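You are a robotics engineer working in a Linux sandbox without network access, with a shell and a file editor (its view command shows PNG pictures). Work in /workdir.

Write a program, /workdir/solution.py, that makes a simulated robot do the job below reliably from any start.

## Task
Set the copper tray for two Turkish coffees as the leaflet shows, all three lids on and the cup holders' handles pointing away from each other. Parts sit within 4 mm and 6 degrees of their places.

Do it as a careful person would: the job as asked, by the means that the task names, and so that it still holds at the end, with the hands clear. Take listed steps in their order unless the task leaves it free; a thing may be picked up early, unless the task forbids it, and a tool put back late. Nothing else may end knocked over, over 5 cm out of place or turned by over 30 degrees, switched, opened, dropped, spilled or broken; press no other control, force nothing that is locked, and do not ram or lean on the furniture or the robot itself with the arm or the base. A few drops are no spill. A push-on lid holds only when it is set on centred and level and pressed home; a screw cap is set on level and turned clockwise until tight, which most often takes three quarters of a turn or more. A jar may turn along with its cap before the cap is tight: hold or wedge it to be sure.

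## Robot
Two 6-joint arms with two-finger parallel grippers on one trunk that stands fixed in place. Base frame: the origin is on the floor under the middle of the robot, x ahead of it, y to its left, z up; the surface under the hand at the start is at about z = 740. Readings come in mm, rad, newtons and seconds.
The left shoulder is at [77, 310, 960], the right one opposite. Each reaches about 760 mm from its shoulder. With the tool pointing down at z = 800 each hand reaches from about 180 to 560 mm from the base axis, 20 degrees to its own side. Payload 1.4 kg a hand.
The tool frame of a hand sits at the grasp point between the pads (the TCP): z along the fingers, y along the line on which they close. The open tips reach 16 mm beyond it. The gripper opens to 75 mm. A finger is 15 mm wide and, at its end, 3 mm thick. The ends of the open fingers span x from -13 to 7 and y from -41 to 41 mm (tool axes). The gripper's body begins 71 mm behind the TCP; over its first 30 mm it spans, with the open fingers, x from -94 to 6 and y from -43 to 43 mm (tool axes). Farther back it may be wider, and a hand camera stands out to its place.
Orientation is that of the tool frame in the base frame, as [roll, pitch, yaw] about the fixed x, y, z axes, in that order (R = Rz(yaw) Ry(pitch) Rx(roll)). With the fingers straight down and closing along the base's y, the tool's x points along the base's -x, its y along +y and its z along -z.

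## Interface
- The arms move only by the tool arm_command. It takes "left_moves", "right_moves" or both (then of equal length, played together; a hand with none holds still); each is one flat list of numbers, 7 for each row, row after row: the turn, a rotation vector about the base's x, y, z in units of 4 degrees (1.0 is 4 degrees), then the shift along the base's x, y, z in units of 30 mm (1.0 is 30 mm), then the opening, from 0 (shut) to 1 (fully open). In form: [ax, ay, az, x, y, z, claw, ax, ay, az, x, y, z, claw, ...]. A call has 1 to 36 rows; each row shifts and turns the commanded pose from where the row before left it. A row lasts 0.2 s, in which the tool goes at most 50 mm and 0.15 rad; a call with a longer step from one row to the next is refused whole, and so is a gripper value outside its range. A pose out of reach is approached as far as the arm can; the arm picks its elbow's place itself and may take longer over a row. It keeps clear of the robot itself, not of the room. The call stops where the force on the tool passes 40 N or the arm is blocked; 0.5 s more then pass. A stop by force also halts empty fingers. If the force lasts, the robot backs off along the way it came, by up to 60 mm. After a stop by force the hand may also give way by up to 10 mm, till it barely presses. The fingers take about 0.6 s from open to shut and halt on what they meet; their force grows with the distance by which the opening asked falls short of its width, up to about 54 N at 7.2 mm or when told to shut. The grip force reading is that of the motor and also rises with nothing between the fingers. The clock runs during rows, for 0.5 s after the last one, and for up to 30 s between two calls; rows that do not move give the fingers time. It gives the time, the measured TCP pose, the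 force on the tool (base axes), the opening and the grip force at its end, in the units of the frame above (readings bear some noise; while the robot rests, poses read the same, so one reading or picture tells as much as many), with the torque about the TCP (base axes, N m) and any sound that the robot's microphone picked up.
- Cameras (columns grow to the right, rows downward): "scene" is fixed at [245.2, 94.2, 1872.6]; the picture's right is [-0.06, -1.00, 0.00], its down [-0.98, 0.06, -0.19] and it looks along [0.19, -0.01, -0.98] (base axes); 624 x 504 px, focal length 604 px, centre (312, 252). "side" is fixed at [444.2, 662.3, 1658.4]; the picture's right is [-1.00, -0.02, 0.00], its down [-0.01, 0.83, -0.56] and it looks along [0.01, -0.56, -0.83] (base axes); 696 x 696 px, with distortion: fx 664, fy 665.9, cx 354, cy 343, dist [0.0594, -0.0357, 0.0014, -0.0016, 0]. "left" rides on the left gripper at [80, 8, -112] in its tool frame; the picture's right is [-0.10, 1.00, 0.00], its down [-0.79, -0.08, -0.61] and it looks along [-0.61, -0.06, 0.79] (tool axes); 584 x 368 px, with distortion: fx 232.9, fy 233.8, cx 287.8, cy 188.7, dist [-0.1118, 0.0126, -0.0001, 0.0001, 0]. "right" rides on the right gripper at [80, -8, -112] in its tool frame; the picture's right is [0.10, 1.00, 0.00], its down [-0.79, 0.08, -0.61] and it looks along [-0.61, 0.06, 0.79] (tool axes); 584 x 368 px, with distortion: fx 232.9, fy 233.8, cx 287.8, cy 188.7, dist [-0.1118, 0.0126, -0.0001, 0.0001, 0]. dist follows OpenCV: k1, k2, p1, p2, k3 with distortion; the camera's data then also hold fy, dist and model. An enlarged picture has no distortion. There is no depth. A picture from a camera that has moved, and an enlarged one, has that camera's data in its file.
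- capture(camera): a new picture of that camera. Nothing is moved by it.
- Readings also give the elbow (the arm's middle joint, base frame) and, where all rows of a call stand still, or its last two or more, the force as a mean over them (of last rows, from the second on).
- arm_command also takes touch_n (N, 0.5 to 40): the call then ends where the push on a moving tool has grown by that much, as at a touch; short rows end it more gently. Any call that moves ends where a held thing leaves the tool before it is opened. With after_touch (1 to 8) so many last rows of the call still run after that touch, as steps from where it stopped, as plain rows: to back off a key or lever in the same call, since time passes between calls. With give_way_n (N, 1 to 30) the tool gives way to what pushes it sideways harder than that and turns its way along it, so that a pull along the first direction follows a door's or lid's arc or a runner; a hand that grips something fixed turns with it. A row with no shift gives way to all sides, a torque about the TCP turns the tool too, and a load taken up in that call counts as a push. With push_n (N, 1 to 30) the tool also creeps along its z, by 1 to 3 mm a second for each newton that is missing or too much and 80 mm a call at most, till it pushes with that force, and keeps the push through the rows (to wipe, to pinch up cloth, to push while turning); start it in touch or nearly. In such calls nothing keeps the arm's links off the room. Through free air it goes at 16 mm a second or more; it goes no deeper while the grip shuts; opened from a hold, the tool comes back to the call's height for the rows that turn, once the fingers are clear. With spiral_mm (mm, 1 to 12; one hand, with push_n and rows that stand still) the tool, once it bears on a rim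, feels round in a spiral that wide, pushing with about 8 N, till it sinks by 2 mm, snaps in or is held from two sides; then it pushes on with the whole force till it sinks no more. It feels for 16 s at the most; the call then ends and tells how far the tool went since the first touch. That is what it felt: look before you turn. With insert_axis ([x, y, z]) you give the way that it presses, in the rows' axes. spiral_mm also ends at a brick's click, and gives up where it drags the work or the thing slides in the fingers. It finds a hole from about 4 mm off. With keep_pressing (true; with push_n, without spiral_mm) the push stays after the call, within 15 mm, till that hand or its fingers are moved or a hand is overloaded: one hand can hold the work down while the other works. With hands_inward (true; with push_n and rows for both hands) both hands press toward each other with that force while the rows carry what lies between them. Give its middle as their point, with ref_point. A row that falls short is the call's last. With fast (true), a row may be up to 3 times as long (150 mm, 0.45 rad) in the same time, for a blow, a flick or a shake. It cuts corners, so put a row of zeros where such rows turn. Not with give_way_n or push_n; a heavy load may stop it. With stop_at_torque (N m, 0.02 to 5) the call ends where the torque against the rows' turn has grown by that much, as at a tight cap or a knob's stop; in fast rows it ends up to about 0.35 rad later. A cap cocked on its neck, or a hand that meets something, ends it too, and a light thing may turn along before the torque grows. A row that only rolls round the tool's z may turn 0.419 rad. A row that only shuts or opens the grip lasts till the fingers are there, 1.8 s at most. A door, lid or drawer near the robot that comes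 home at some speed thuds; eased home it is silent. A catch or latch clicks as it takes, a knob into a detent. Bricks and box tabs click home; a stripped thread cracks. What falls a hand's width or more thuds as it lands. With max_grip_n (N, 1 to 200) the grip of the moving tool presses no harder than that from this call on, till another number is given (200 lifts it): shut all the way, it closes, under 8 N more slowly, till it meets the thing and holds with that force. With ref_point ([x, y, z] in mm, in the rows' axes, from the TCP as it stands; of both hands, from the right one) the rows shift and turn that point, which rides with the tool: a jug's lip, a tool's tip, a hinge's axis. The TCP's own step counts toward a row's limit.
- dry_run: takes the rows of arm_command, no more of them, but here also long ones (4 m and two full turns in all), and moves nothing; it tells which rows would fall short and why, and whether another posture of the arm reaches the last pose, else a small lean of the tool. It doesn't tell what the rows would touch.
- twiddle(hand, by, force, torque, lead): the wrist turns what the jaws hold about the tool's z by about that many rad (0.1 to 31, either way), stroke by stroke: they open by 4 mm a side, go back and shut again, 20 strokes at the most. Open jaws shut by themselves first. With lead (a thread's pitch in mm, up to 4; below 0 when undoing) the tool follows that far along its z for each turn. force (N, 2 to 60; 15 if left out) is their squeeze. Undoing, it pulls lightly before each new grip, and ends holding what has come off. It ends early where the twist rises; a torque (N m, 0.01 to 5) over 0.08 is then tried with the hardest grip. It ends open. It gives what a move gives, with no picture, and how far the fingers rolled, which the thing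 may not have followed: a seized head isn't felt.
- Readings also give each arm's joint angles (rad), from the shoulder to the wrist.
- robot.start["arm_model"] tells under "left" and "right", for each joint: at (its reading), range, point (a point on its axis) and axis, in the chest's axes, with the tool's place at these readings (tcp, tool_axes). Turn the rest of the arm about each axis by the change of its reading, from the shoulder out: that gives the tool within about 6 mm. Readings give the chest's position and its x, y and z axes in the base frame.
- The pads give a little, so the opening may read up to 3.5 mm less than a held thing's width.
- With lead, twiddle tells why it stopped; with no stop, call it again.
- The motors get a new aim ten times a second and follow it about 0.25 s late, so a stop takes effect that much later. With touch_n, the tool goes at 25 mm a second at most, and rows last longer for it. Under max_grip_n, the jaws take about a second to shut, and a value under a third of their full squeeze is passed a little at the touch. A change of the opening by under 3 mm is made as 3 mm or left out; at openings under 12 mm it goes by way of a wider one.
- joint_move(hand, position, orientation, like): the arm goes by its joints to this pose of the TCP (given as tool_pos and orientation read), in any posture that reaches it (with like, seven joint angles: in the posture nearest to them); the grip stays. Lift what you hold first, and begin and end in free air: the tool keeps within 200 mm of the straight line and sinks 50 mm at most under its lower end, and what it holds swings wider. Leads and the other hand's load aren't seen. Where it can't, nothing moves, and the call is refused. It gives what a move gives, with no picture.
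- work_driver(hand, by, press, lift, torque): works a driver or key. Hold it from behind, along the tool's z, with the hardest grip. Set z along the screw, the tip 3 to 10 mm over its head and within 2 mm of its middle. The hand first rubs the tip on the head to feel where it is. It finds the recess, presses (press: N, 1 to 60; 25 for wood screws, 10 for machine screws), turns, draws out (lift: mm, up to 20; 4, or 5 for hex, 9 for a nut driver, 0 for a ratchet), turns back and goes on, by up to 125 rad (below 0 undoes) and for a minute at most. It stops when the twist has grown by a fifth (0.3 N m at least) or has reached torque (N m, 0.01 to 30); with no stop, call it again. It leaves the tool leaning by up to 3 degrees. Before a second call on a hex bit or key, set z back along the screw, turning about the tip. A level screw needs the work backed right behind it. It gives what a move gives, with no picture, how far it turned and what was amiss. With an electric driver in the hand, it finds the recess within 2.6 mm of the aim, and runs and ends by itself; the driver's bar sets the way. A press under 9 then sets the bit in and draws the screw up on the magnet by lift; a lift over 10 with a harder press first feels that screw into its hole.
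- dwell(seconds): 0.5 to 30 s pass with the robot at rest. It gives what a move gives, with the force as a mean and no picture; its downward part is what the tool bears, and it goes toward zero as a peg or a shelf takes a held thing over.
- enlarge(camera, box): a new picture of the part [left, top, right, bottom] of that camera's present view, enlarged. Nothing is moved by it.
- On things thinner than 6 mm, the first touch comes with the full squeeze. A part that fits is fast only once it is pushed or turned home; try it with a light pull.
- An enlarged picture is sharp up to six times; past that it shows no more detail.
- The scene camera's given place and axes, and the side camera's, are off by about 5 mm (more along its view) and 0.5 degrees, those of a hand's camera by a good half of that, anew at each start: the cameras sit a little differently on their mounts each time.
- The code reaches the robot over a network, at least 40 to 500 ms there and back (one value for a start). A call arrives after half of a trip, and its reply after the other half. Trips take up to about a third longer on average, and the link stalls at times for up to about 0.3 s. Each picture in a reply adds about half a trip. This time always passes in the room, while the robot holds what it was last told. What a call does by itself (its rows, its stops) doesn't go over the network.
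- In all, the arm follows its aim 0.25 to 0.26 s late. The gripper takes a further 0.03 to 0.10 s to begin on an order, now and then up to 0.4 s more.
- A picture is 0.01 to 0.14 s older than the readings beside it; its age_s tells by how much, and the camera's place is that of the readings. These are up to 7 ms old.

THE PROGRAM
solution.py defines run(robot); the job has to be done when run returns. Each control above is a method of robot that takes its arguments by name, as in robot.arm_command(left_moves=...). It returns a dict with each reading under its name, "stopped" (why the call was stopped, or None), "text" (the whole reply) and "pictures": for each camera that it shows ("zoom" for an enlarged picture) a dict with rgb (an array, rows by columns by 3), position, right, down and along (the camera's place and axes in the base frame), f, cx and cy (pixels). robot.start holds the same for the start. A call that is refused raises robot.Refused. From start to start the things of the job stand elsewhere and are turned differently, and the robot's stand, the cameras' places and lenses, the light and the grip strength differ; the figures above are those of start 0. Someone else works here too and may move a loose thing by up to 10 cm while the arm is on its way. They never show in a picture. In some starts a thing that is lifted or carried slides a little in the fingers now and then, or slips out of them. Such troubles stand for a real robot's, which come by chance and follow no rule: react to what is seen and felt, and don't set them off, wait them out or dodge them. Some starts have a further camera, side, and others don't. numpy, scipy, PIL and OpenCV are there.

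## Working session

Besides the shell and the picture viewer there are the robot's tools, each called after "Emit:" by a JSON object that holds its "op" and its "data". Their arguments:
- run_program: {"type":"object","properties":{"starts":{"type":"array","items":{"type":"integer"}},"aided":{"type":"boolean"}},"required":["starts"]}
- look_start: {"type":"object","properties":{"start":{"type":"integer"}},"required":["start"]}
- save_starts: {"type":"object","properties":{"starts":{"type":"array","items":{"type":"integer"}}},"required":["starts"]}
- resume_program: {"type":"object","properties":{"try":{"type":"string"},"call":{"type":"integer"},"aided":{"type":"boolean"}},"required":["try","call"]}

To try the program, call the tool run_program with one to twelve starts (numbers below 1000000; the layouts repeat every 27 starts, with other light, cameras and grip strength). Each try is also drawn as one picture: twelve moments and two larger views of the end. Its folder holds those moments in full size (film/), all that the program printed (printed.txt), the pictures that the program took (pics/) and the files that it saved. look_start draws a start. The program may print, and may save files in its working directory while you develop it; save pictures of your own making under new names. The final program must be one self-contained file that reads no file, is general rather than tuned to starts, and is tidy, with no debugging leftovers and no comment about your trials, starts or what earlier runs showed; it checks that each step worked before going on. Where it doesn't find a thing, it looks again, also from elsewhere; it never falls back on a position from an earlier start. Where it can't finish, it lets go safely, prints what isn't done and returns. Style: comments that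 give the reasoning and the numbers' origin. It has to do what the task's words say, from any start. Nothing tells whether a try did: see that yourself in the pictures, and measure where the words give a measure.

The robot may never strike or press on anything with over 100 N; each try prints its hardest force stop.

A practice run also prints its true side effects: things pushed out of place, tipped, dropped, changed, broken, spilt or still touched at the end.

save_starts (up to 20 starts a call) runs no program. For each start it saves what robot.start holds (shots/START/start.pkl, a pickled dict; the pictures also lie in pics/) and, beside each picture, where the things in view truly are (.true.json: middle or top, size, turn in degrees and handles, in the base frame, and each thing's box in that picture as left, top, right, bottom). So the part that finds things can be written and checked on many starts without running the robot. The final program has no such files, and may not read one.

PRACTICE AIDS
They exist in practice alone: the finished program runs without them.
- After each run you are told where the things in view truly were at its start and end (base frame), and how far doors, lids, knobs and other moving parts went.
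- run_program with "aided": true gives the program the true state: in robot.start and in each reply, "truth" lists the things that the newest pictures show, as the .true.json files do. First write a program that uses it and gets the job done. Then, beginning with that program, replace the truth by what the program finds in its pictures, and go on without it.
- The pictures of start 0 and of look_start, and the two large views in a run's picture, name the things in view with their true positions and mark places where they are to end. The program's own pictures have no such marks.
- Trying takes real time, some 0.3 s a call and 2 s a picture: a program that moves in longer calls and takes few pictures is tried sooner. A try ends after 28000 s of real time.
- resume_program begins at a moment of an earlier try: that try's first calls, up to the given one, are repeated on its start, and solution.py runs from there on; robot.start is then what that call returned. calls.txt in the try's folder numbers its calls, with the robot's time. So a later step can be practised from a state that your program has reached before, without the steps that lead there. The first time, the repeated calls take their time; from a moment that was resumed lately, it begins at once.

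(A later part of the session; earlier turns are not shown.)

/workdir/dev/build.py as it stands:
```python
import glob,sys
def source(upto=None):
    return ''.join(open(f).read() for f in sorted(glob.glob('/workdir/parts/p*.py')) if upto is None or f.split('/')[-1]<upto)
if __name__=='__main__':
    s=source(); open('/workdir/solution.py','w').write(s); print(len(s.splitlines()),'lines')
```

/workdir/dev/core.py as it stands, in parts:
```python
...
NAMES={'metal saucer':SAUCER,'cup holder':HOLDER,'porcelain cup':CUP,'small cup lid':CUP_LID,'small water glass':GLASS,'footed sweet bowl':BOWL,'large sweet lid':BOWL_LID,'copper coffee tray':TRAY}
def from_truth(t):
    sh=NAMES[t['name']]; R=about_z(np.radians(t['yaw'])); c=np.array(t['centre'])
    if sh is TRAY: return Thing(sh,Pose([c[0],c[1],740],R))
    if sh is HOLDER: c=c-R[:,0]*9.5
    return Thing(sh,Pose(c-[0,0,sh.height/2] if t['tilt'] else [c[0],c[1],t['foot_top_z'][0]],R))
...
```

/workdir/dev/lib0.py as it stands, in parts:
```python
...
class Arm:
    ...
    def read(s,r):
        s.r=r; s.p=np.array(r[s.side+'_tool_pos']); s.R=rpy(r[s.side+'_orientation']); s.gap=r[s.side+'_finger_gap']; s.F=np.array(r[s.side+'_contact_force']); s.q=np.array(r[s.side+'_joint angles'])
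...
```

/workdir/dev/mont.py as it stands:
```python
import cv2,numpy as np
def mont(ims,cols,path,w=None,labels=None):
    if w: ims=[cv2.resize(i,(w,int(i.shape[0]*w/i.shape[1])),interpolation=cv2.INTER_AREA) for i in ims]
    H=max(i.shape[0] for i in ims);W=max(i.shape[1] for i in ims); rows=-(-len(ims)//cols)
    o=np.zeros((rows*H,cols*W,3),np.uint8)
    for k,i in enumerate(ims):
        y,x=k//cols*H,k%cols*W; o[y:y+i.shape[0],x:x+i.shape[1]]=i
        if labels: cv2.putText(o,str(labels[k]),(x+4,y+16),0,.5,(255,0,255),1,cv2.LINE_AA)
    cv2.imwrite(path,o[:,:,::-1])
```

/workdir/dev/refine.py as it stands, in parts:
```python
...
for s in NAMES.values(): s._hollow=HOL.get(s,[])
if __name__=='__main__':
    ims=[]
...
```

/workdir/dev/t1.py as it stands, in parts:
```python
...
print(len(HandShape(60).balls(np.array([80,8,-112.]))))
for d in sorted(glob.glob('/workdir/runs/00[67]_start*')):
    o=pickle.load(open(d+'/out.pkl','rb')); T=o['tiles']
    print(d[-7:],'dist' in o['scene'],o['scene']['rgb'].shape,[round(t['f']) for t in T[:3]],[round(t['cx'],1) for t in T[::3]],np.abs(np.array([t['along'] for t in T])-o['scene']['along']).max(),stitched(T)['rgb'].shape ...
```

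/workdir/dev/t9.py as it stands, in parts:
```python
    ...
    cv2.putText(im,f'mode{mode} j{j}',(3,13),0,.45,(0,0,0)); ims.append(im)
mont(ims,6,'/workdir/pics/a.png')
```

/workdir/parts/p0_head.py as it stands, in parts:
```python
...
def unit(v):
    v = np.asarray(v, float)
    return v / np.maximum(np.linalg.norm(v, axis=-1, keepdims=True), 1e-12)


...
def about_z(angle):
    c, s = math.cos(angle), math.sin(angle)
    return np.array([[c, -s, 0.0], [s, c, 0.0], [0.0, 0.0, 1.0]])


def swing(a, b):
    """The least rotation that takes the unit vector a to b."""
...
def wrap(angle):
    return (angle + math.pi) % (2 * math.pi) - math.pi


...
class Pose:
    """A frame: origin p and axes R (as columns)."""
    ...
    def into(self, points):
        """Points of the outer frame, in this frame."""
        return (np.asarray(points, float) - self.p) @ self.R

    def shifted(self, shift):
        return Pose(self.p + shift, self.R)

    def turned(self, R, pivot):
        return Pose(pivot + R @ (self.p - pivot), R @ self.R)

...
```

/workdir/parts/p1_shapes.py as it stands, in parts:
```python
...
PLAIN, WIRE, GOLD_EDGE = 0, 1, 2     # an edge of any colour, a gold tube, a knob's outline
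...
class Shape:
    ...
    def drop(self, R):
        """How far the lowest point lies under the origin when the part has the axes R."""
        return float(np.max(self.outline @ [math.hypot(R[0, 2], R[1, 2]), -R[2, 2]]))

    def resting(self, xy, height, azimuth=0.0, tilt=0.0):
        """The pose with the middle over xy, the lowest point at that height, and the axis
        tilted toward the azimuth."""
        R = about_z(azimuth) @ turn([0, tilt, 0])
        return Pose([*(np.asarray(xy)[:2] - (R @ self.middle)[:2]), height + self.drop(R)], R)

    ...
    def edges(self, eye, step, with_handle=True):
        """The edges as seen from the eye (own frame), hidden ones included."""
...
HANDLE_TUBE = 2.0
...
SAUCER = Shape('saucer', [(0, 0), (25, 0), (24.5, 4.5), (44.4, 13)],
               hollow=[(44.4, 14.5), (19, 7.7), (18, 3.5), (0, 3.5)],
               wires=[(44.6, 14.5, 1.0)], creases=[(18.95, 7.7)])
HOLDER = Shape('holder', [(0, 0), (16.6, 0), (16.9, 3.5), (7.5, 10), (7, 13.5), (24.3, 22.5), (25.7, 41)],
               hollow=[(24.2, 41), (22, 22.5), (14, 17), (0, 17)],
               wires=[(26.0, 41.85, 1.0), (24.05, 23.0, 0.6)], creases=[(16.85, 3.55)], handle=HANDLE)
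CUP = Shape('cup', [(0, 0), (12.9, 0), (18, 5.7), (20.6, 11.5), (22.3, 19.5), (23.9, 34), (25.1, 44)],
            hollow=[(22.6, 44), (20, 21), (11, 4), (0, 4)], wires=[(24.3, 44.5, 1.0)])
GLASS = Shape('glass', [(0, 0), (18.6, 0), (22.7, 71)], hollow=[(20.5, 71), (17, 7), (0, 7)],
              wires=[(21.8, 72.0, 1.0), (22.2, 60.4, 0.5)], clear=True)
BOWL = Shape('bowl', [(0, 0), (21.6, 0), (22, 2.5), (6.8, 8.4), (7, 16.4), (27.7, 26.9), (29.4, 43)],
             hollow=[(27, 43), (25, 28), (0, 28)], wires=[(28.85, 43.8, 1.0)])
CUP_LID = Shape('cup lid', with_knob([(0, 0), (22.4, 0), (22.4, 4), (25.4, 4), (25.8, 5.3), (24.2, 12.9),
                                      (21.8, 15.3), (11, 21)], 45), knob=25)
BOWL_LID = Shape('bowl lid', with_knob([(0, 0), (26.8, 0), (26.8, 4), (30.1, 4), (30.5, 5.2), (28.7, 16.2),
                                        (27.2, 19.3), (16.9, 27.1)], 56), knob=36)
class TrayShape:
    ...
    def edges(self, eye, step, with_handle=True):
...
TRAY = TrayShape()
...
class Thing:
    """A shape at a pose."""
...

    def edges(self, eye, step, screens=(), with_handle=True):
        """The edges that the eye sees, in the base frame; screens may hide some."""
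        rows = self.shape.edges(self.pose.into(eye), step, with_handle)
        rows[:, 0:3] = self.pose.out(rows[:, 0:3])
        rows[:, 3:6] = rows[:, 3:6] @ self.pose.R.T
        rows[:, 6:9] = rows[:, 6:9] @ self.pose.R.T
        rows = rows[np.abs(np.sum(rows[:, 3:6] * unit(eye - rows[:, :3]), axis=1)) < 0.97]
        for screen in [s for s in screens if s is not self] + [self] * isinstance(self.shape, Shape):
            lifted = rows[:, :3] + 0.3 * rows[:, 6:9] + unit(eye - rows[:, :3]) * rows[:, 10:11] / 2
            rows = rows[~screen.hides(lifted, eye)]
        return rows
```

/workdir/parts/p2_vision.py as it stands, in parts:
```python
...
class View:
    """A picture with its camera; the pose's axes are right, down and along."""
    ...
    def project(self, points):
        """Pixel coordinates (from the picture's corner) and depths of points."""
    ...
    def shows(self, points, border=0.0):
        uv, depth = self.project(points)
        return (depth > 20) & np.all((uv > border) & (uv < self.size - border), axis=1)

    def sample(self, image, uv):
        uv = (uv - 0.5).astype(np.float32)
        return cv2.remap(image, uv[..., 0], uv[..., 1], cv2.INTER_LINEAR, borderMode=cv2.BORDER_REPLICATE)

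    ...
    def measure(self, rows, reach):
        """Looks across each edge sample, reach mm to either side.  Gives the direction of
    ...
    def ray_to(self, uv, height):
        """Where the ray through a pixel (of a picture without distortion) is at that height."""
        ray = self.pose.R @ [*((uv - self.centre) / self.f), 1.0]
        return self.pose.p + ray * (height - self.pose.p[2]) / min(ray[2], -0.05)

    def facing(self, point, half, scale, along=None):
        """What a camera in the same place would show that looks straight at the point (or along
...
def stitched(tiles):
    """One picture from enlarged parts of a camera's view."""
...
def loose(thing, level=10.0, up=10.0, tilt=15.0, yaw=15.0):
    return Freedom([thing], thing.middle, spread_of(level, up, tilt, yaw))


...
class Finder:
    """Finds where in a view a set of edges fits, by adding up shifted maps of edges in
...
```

```bash
cd /workdir && cat > parts/p4_table.py <<'EOF'


# ------------------------------------------------------------------ the map of the table

PARTS = {BOWL: 1, BOWL_LID: 1, GLASS: 2, SAUCER: 2, HOLDER: 2, CUP: 2, CUP_LID: 2}     # from the leaflet
FOUND = 0.5          # a part in plain view scores 0.65 to 0.95, its outline on other things under 0.45


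class Ground:
    """Heights of all that isn't a part, in cells of 4 mm: the table, the boards, the cloth,
    the leaflet and the robot's own bench."""

    cell, corner, shape = 4.0, np.array([60.0, -800.0]), (235, 400)

    def __init__(self, view):
        self.x, self.y = (np.indices(self.shape) + 0.5) * self.cell + self.corner[:, None, None]
        points = np.c_[self.x.ravel(), self.y.ravel(), np.full(self.x.size, TABLE + BOARD / 2)]
        uv = view.project(points)[0].reshape(*self.shape, 2)
        shown = view.shows(points, 3).reshape(self.shape)
        data = view.sample(cv2.blur(view.data, (5, 5)), uv)
        # Hues count from the wood's, which fills most of the middle of the table.
        middle = shown & (self.x > 200) & (self.x < 700) & (np.abs(self.y) < 500)
        green = np.where(shown, np.percentile(data[middle, 1], 55) - data[..., 1], 0)
        cloth = cv2.morphologyEx(np.uint8(green > 1.15), cv2.MORPH_OPEN, np.ones((5, 5)))
        cloth = cv2.morphologyEx(cloth, cv2.MORPH_CLOSE, np.ones((7, 7)))
        self.heights = np.full(self.shape, TABLE, np.float32)
        teal = np.where(shown & (cloth == 0), np.clip(green / 0.2 - 1.8, -1, 1), 0).astype(np.float32)
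        for _ in range(2):
            board = self.find_board(teal)
            self.heights[board] = TABLE + BOARD
            teal[board] = -1
        # The heap of cloth is up to 100 mm high and falls off toward its border.
        inside = cv2.distanceTransform(cv2.dilate(cloth, np.ones((3, 3))), cv2.DIST_L2, 3) * self.cell
        self.heights = np.maximum(self.heights, TABLE + np.minimum(2.5 * inside, 100))
        self.heights = np.maximum(self.heights, TABLE + self.find_leaflet(view, uv, shown & (cloth == 0)))
        self.heights[self.x < 168] = 880                  # the bench that the arms stand on
        self.levels = np.arange(TABLE + 2, 1040, self.cell)
        self.aside = np.array([cv2.distanceTransform(np.uint8(self.heights < z), cv2.DIST_L2, 3)
                               for z in self.levels]) * self.cell - self.cell / 2
        step = cv2.morphologyEx(self.heights.astype(np.float32), cv2.MORPH_GRADIENT, np.ones((2, 2)))
        self.level_for = cv2.distanceTransform(np.uint8(step < 1), cv2.DIST_L2, 3) * self.cell

    def find_board(self, teal):
        """The cells of the rectangle of 220 by 290 mm that holds the most teal and has the least round it."""
        best, area = 0.25, np.zeros(self.shape, bool)
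        u, v = (np.indices((101, 101)) - 50) * self.cell
        for yaw in np.radians(np.arange(0, 180, 1.5)):
            def beyond(u, v):
                return np.maximum(np.abs(u * math.cos(yaw) + v * math.sin(yaw)) - 145,
                                  np.abs(v * math.cos(yaw) - u * math.sin(yaw)) - 110)
            d = beyond(u, v)
            kernel = np.clip(-d / 3, -1, 1) * (d < 12) * np.where(d < -12, 0.2, 1)
            scores = cv2.filter2D(teal, -1, np.float32(kernel / np.abs(kernel).sum()), borderType=cv2.BORDER_CONSTANT)
            at = np.unravel_index(scores.argmax(), self.shape)
            if scores[at] > best:
                best, area = scores[at], beyond(self.x - self.x[at], self.y - self.y[at]) < 0
        return area

    def find_leaflet(self, view, uv, shown):
        """Heights of the leaflet: the one large patch of fine print.  It leans back by 37 degrees
        from its lower edge, which lies up to 40 mm before the print."""
        strokes = cv2.morphologyEx(np.ascontiguousarray(view.data[..., 0]), cv2.MORPH_BLACKHAT, np.ones((5, 5)))
        strokes = view.sample(cv2.dilate(np.float32(strokes > 0.25), np.ones((5, 5))), uv)
        behind = shown & (self.x > 600) & (cv2.dilate(self.heights, np.ones((9, 9))) < TABLE + 1)
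        dense = np.uint8(cv2.blur(strokes * behind, (21, 21)) > 0.15)
        count, labels, stats, _ = cv2.connectedComponentsWithStats(cv2.morphologyEx(dense, cv2.MORPH_OPEN, np.ones((9, 31))))
        if count < 2:
            return 0
        patch = labels == 1 + stats[1:, cv2.CC_STAT_AREA].argmax()
        front = np.percentile(self.x[patch], 2)
        sides = self.y[patch & (self.x < front + 100)]
        across = (self.y > sides.min() - 25) & (self.y < sides.max() + 25)
        return np.clip((self.x - front + 25) / math.tan(math.radians(37)), 0, 280) * across

    def index(self, points):
        cells = ((np.asarray(points)[..., :2] - self.corner) / self.cell).astype(np.intp)
        return np.clip(cells[..., 0], 0, self.shape[0] - 1), np.clip(cells[..., 1], 0, self.shape[1] - 1)

    def distance(self, points):
        i, j = self.index(points)
        level = np.clip((points[..., 2] - TABLE) / self.cell, 0, len(self.levels) - 1).astype(np.intp)
        above = points[..., 2] - self.heights[i, j]
        return np.where(above < 0, above, np.minimum(above, self.aside[level, i, j]))

    def support(self, point, radius):
        """The height that a foot of this radius stands on, and whether that is sure to be level."""
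        at = self.index(point)
        if self.level_for[at] > radius + 6 and self.heights[at] < TABLE + BOARD + 1:
            return float(self.heights[at]), True
        return TABLE + BOARD / 2, False


def find_tray(view, screens=()):
    """The tray in the scene picture.  Its rim gives the place; the rings tell which way round."""
    top = view.facing(np.array([480.0, 50.0, TABLE + 8]), 480, 0.5, along=-UP)
    finder, guesses = Finder(top), []
    for yaw in np.radians(np.arange(0, 180, 3)):
        rows = Thing(TRAY, Pose([480, 50, TABLE], about_z(yaw))).edges(top.pose.p, 2.5)
        score, shift = finder.best(rows[rows[:, 9] == PLAIN], 95)[0]
        guesses.append((score, yaw, top.ray_to(top.size / 2 + shift, TABLE + 8)))
    trays = []
    for _, yaw, point in sorted(guesses, key=lambda g: -g[0])[:3]:
        for flip in (0, math.pi):
            tray = Thing(TRAY, Pose([*point[:2], TABLE], about_z(yaw + flip)))
            fit([view], [tray], [loose(tray, 8, 0.1, 0.05, 4)], [8, 5, 3, 2], screens)
            trays.append(tray)
    return max(trays, key=lambda tray: tray.score + tray.gold)


def turn_to_handle(views, holder, screens):
    """Turns a holder about its axis till the handle lies on the picture's."""
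    start, scores = holder.pose, []
    angles = np.radians(np.arange(0, 360, 5))
    for angle in angles:
        holder.pose = start * Pose(R=about_z(angle))
        rows = holder.edges(views[0].pose.p, 3.0, screens, handle_only=True)
        rows = rows[views[0].shows(rows[:, :3], 3)]
        _, offset, strength, _ = views[0].measure(rows, 3.0) if len(rows) else (0, np.zeros((0, 1)), 0, 0)
        scores.append((strength * np.exp(-0.5 * (offset / 1.5) ** 2)).max(axis=1).sum() / (len(rows) + 6))
    holder.pose = start * Pose(R=about_z(angles[np.argmax(scores)]))


def attitudes(shape, upright):
    """(azimuth, tilt) to look for: standing, also on a board's edge; or every other way to rest."""
    if upright:
        return [(0.0, 0.0)] + [(a, math.radians(18)) for a in np.arange(6) * math.pi / 3]
    return [(a, tilt) for tilt in {round(t * 5) / 5 for t in shape.rests if t > 0.5}
            for a in (np.arange(30) * math.pi / 15 if tilt < 3 else [0.0])]


class Table:
    """Where the tray and the parts are believed to be."""

    def __init__(self, ground, tray):
        self.ground, self.tray, self.parts = ground, tray, []

    @property
    def things(self):
        return [self.tray] + self.parts

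    def missing(self):
        return [shape for shape, count in PARTS.items() if sum(p.shape is shape for p in self.parts) < count]

    def on_tray(self, point, margin=0.0):
        return bool(np.all(np.abs(self.tray.pose.into(point)[:2]) < TRAY.half + margin))

    def support(self, point, radius):
        if self.on_tray(point, radius):
            return TABLE + TRAY.floor + 2, False
        return self.ground.support(point, radius)

    def rest(self, view, part, screens):
        """Fits a part that rests on something.  A far camera can't tell its height, so the part is
        slid along the line of sight till it touches what the map has under it."""
        for reaches in ([5, 3], [2.5, 2]):
            height, level = self.support(part.pose.p if part.tilt < 35 else part.middle, part.shape.foot)
            part.flat = level and part.tilt < 8
            ray = part.middle - view.pose.p
            part.pose = part.pose.shifted(ray * (height + part.shape.drop(part.pose.R) - part.pose.p[2]) / ray[2])
            if part.flat:
                part.pose = part.pose.turned(swing(part.pose.axis, UP), part.middle)
                part.pose.p[2] = height
            freedom = loose(part, 5, 0.2, 0.2) if part.flat else loose(part, 5, 1.5, 10)
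            fit([view], [part], [freedom], reaches, screens, with_handle=False)

    def search(self, view, upright, screens=(), area=((220, 860), (-640, 720))):
        """Looks for the missing parts in a picture, patch by patch, and adds those that it finds."""
        shapes, guesses = self.missing(), []
        # Within 3.5 degrees of a patch's middle a part looks much the same.
        half = 0.06 * (view.pose.p[2] - TABLE) + 12
        for x in np.arange(area[0][0] + half, area[0][1] + half, 2 * half):
            for y in np.arange(area[1][0] + half, area[1][1] + half, 2 * half):
                point = np.array([x, y, TABLE + 30])
                if not view.shows(point + half * np.array([[1, 1, 0], [1, -1, 0], [-1, 1, 0], [-1, -1, 0]]), 8).any():
                    continue
                finder = Finder(view.facing(point, 1.25 * half + 54, 1.0))
                for shape in shapes:
                    for azimuth, tilt in attitudes(shape, upright):
                        pose = shape.resting(point, TABLE + BOARD / 2, azimuth, tilt)
                        pose = pose.shifted(point - pose.out(shape.middle))
                        rows = Thing(shape, pose).edges(view.pose.p, 5.0, with_handle=False)
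                        height = shape.resting(point, TABLE + BOARD / 2, azimuth, tilt).out(shape.middle)[2]
                        for score, shift in finder.best(rows, 54, 2):
                            middle = finder.view.ray_to(finder.view.size / 2 + shift, height)
                            if score > 0.15 and view.shows(middle, 10)[0] and self.ground.distance(middle) > -25:
                                guesses.append((score, Thing(shape, pose.shifted(middle - point))))
        self.accept(view, guesses, list(screens))

    def accept(self, view, guesses, screens):
        """Fits the best guesses of each shape, and gives each spot to the shape that fits it best."""
        tried = []
        for _, part in sorted(guesses, key=lambda guess: -guess[0]):
            same = [t for t in tried if t.shape is part.shape]
            if (len(same) < 14 and not self.taken(part, view)
                    and sum(np.linalg.norm(t.middle - part.middle) < 20 for t in same) < 3):
                self.rest(view, part, self.parts + screens)
                tried.append(part)
        for part in sorted(tried, key=lambda t: -(t.score + t.gold)):
            if min(part.score, part.gold) > FOUND and part.shape in self.missing() and not self.taken(part, view):
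                if part.shape is HOLDER:
                    turn_to_handle([view], part, self.parts + screens)
                self.parts.append(part)

    def taken(self, part, view):
        """Whether a known part, or one of the tray's gold rings, shows where this one is guessed."""
        if any(np.linalg.norm(p.middle - part.middle) < 0.7 * (p.shape.radius + part.shape.radius) for p in self.parts):
            return True
        ray = unit(part.pose.out(part.shape.height * UP) - view.pose.p)
        rings = self.tray.pose.out([(x, y, TRAY.ring_z) for x, y, _ in TRAY.rings.values()])
        return bool(np.linalg.norm(np.cross(rings - view.pose.p, ray), axis=1).min() < 5)
EOF
python - <<'EOF'
s=open('/workdir/parts/p1_shapes.py').read()
s=s.replace("def edges(self, eye, step, screens=(), with_handle=True):","def edges(self, eye, step, screens=(), with_handle=True, handle_only=False):")
s=s.replace("""        rows[:, 0:3] = self.pose.out(rows[:, 0:3])
""","""        if handle_only:
            rows = rows[rows[:, 10] == HANDLE_TUBE]
        rows[:, 0:3] = self.pose.out(rows[:, 0:3])
""")
open('/workdir/parts/p1_shapes.py','w').write(s)
EOF
cd dev && cat > t11.py <<'EOF'
from core import *
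def report(table,truth):
    out=[]
    for t in truth:
        if t['name'] not in NAMES: continue
        c=[p for p in table.things if p.shape is NAMES[t['name']]]; tt=from_truth(t)
        p=min(c,key=lambda p:np.linalg.norm(p.middle-tt.middle)) if c else None
        if p is None or np.linalg.norm(p.middle-tt.middle)>35: out.append(f"!!MISSING {t['name']} {t['centre']} tilt {t['tilt']}"); continue
        e=p.middle-tt.middle
        if p.shape is TRAY: e0=e
        out.append(f"{p.shape.name} {np.round(e-e0*(p.shape is not TRAY)).astype(int).tolist()} {p.score:.2f}/{p.gold:.2f}"+(f" T{p.tilt:.0f}/{t['tilt']}" if p.tilt>1 or t['tilt'] else '')+(f" y{np.degrees(wrap(p.pose.yaw-tt.pose.yaw)):.0f}" if p.shape in(TRAY,HOLDER) else ''))
    print('  '+'; '.join(out))
if __name__=='__main__':
  ims=[]
  for d in sorted(glob.glob('/workdir/runs/00[67]_start*')):
    o=pickle.load(open(d+'/out.pkl','rb')); t0=time.time(); v=View(stitched(o['tiles'])); g=Ground(v); t1=time.time()
    table=Table(g,find_tray(v)); t2=time.time(); table.search(v,True); t3=time.time()
    m=table.missing()
    if m: table.search(v,False)
    print(d[-7:],'%.1f %.1f %.1f %.1f'%(t1-t0,t2-t1,t3-t2,time.time()-t3),[s.name for s in m]); report(table,o['truth2'])
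    P=np.c_[g.x.ravel(),g.y.ravel(),0*g.x.ravel()+744]; im=v.sample(v.rgb,v.project(P)[0].reshape(*g.shape,2))
    for z,c in ((744,(255,0,0)),(760,(0,0,255))): cv2.drawContours(im,cv2.findContours(np.uint8(g.heights>z),cv2.RETR_LIST,cv2.CHAIN_APPROX_NONE)[0],-1,c,1)
    ims.append(im[::-1,::-1])
  mont(ims,4,'/workdir/pics/a.png')
EOF
python t11.py
```

```text
_start0 1.0 0.6 12.8 6.8 ['glass']
  tray [2, 9, 0] 0.68/0.62 y-0; saucer [1, 1, 2] 0.89/0.90 T3/0; holder [4, 3, -2] 0.53/0.57 T6/0 y-0; cup [2, 1, 0] 0.83/0.82; cup lid [4, 4, -4] 0.77/0.88; glass [4, 2, -4] 0.65/0.51; saucer [0, -2, -2] 0.89/0.90 T2/0; holder [0, -2, -3] 0.72/0.74 y0; cup [0, -1, 0] 0.90/0.91; cup lid [0, -1, 0] 0.77/0.79; glass [-1, 0, 1] 0.77/0.69 T87/87; bowl [2, 1, 0] 0.66/0.52; bowl lid [1, -1, 0] 0.80/0.64
_start1 1.0 0.5 12.0 12.8 ['bowl', 'holder']
  tray [4, -2, 0] 0.79/0.78 y-0; saucer [0, -1, 0] 0.76/0.79; !!MISSING cup holder [404.0, 504.0, 759.0] tilt 74; cup [0, -1, 0] 0.85/0.81; cup lid [0, 0, 0] 0.71/0.73; glass [0, 1, -4] 0.68/0.58; saucer [2, 1, -2] 0.89/0.90 T2/0; holder [4, 1, -2] 0.67/0.75 T7/0 y0; cup [5, -3, 2] 0.64/0.60 T13/0; cup lid [1, 1, 0] 0.69/0.76; glass [2, 1, -4] 0.67/0.58; !!MISSING footed sweet bowl [634.0, 320.0, 770.0] tilt 0; bowl lid [0, 1, 4] 0.75/0.69 T12/11
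_start3 1.2 0.6 15.2 10.1 ['bowl']
  tray [1, -1, 0] 0.55/0.55 y1; saucer [1, -2, -2] 0.78/0.79 T2/0; holder [1, -3, 0] 0.53/0.53 y-1; cup [0, -2, 0] 0.83/0.79; cup lid [0, -2, 0] 0.74/0.70; glass [-1, -3, 0] 0.71/0.61; saucer [0, 4, 3] 0.85/0.85 T17/16; holder [2, 2, -4] 0.72/0.72 y2; cup [0, 3, 0] 0.85/0.81; cup lid [1, 2, -5] 0.72/0.80; glass [-3, 5, 0] 0.66/0.57; !!MISSING footed sweet bowl [616.0, 311.0, 770.0] tilt 0; bowl lid [2, 1, -5] 0.77/0.61 T3/0
_start9 1.4 0.7 13.2 8.9 ['bowl', 'glass']
  tray [-8, -7, 0] 0.72/0.68 y-0; saucer [0, -1, -4] 0.72/0.67 T3/0; holder [2, -3, 3] 0.52/0.60 T13/0 y-4; cup [-1, -1, 0] 0.74/0.66; cup lid [-2, -2, 0] 0.68/0.82; !!MISSING small water glass [655.0, 385.0, 784.0] tilt 0; saucer [3, -1, 0] 0.86/0.86; holder [1, 1, 1] 0.58/0.58 T19/25 y4; cup [2, 1, 0] 0.80/0.76; cup lid [3, 2, 0] 0.77/0.80; glass [2, 3, 0] 0.67/0.54 T87/87; !!MISSING footed sweet bowl [643.0, 305.0, 770.0] tilt 0; bowl lid [0, 2, 4] 0.75/0.72 T11/10
start10 1.1 0.4 12.3 14.0 ['bowl', 'glass', 'holder']
  tray [1, 8, 0] 0.76/0.72 y-0; saucer [0, 1, 0] 0.74/0.69; holder [1, 2, 0] 0.52/0.53 y3; cup [1, 0, 0] 0.76/0.68; cup lid [4, 3, -4] 0.77/0.81; !!MISSING small water glass [639.0, 463.0, 784.0] tilt 0; saucer [-1, -1, -3] 0.73/0.68 T2/0; !!MISSING cup holder [418.0, -299.0, 769.0] tilt 0; cup [-1, 0, 0] 0.76/0.65; cup lid [-1, 0, 0] 0.77/0.81; glass [-2, 1, 0] 0.65/0.54; !!MISSING footed sweet bowl [599.0, 366.0, 770.0] tilt 0; bowl lid [2, -2, -4] 0.87/0.77 T1/0
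start16 1.3 0.6 15.8 0.0 []
  tray [-2, 5, 0] 0.81/0.79 y-0; saucer [0, 0, 0] 0.92/0.93; holder [1, 1, 0] 0.59/0.62 y1; cup [-2, 4, 3] 0.90/0.93 T15/0; cup lid [0, 0, 0] 0.70/0.90; glass [4, 9, 0] 0.68/0.68 T20/0; saucer [0, 1, 0] 0.90/0.91; holder [0, 0, 0] 0.65/0.62 y-2; cup [0, 0, 0] 0.90/0.91; cup lid [-1, -1, -4] 0.80/0.81; glass [-1, 2, 0] 0.68/0.56; bowl [3, -1, 3] 0.79/0.76 T7/0; bowl lid [-1, -1, -4] 0.83/0.68 T2/0
start22 1.5 0.5 15.7 0.0 []
  tray [1, 1, 0] 0.87/0.88 y-0; saucer [2, 1, -2] 0.83/0.82 T3/0; !!MISSING cup holder [415.0, 456.0, 769.0] tilt 0; cup [2, 0, 0] 0.87/0.87; cup lid [3, 0, 0] 0.79/0.86; glass [5, -1, -4] 0.67/0.54; saucer [-2, -1, -3] 0.79/0.75 T1/0; holder [-4, 1, 0] 0.62/0.51 y2; cup [-2, -1, 0] 0.82/0.76; cup lid [-2, -4, -4] 0.79/0.81; glass [-2, -3, -4] 0.64/0.51; bowl [3, -1, -4] 0.75/0.69 T2/0; bowl lid [0, -4, -4] 0.84/0.70
start29 1.4 0.7 14.6 9.1 ['holder']
  tray [10, -9, 0] 0.64/0.59 y-0; saucer [1, 2, 0] 0.59/0.55; !!MISSING cup holder [457.0, 433.0, 769.0] tilt 0; cup [2, 2, 0] 0.76/0.71; cup lid [4, 6, -3] 0.75/0.67; glass [5, 5, -4] 0.60/0.50; saucer [-1, 0, 4] 0.88/0.91 T4/0; holder [-2, -2, 0] 0.61/0.68 y-1; cup [2, -2, 1] 0.82/0.84 T7/0; cup lid [3, -5, 0] 0.61/0.86 T12/0; glass [0, -2, 0] 0.65/0.56; bowl [2, 2, 0] 0.68/0.54; bowl lid [1, -2, 0] 0.81/0.62
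start34 1.2 0.5 12.6 0.0 []
  tray [0, 1, 0] 0.64/0.57 y-0; saucer [3, -2, -2] 0.90/0.92 T2/0; holder [3, -3, -2] 0.62/0.83 T5/0 y-1; cup [3, -3, 0] 0.81/0.75; cup lid [3, -2, 0] 0.73/0.80; glass [13, 1, 0] 0.55/0.56 T20/0; saucer [-1, 0, 0] 0.76/0.70; holder [-1, -3, -3] 0.64/0.53 T2/0 y1; cup [0, -1, 0] 0.81/0.74; cup lid [-1, -2, 0] 0.82/0.81; glass [-1, -3, -4] 0.64/0.50; bowl [3, -2, 0] 0.65/0.51; bowl lid [0, -2, 0] 0.82/0.72
start45 1.2 0.5 12.0 6.3 ['glass']
  tray [-10, -4, 0] 0.64/0.56 y0; saucer [0, 2, 0] 0.76/0.76; holder [-1, 6, 2] 0.56/0.62 T9/0 y2; cup [1, 2, 0] 0.73/0.68; cup lid [1, 3, 0] 0.70/0.71; glass [1, 3, 0] 0.66/0.60; saucer [0, -1, -1] 0.80/0.81 T3/0; holder [0, -2, 0] 0.64/0.70 y-2; cup [1, 0, 0] 0.87/0.89; cup lid [2, -4, -4] 0.71/0.83 T2/0; !!MISSING small water glass [686.0, -293.0, 784.0] tilt 0; bowl [1, 3, -4] 0.69/0.60 T2/0; bowl lid [1, -1, 0] 0.76/0.53/workdir/parts/p4_table.py:38: RuntimeWarning: overflow encountered in multiply
  self.aside = np.array([cv2.distanceTransform(np.uint8(self.heights < z), cv2.DIST_L2, 3)
```

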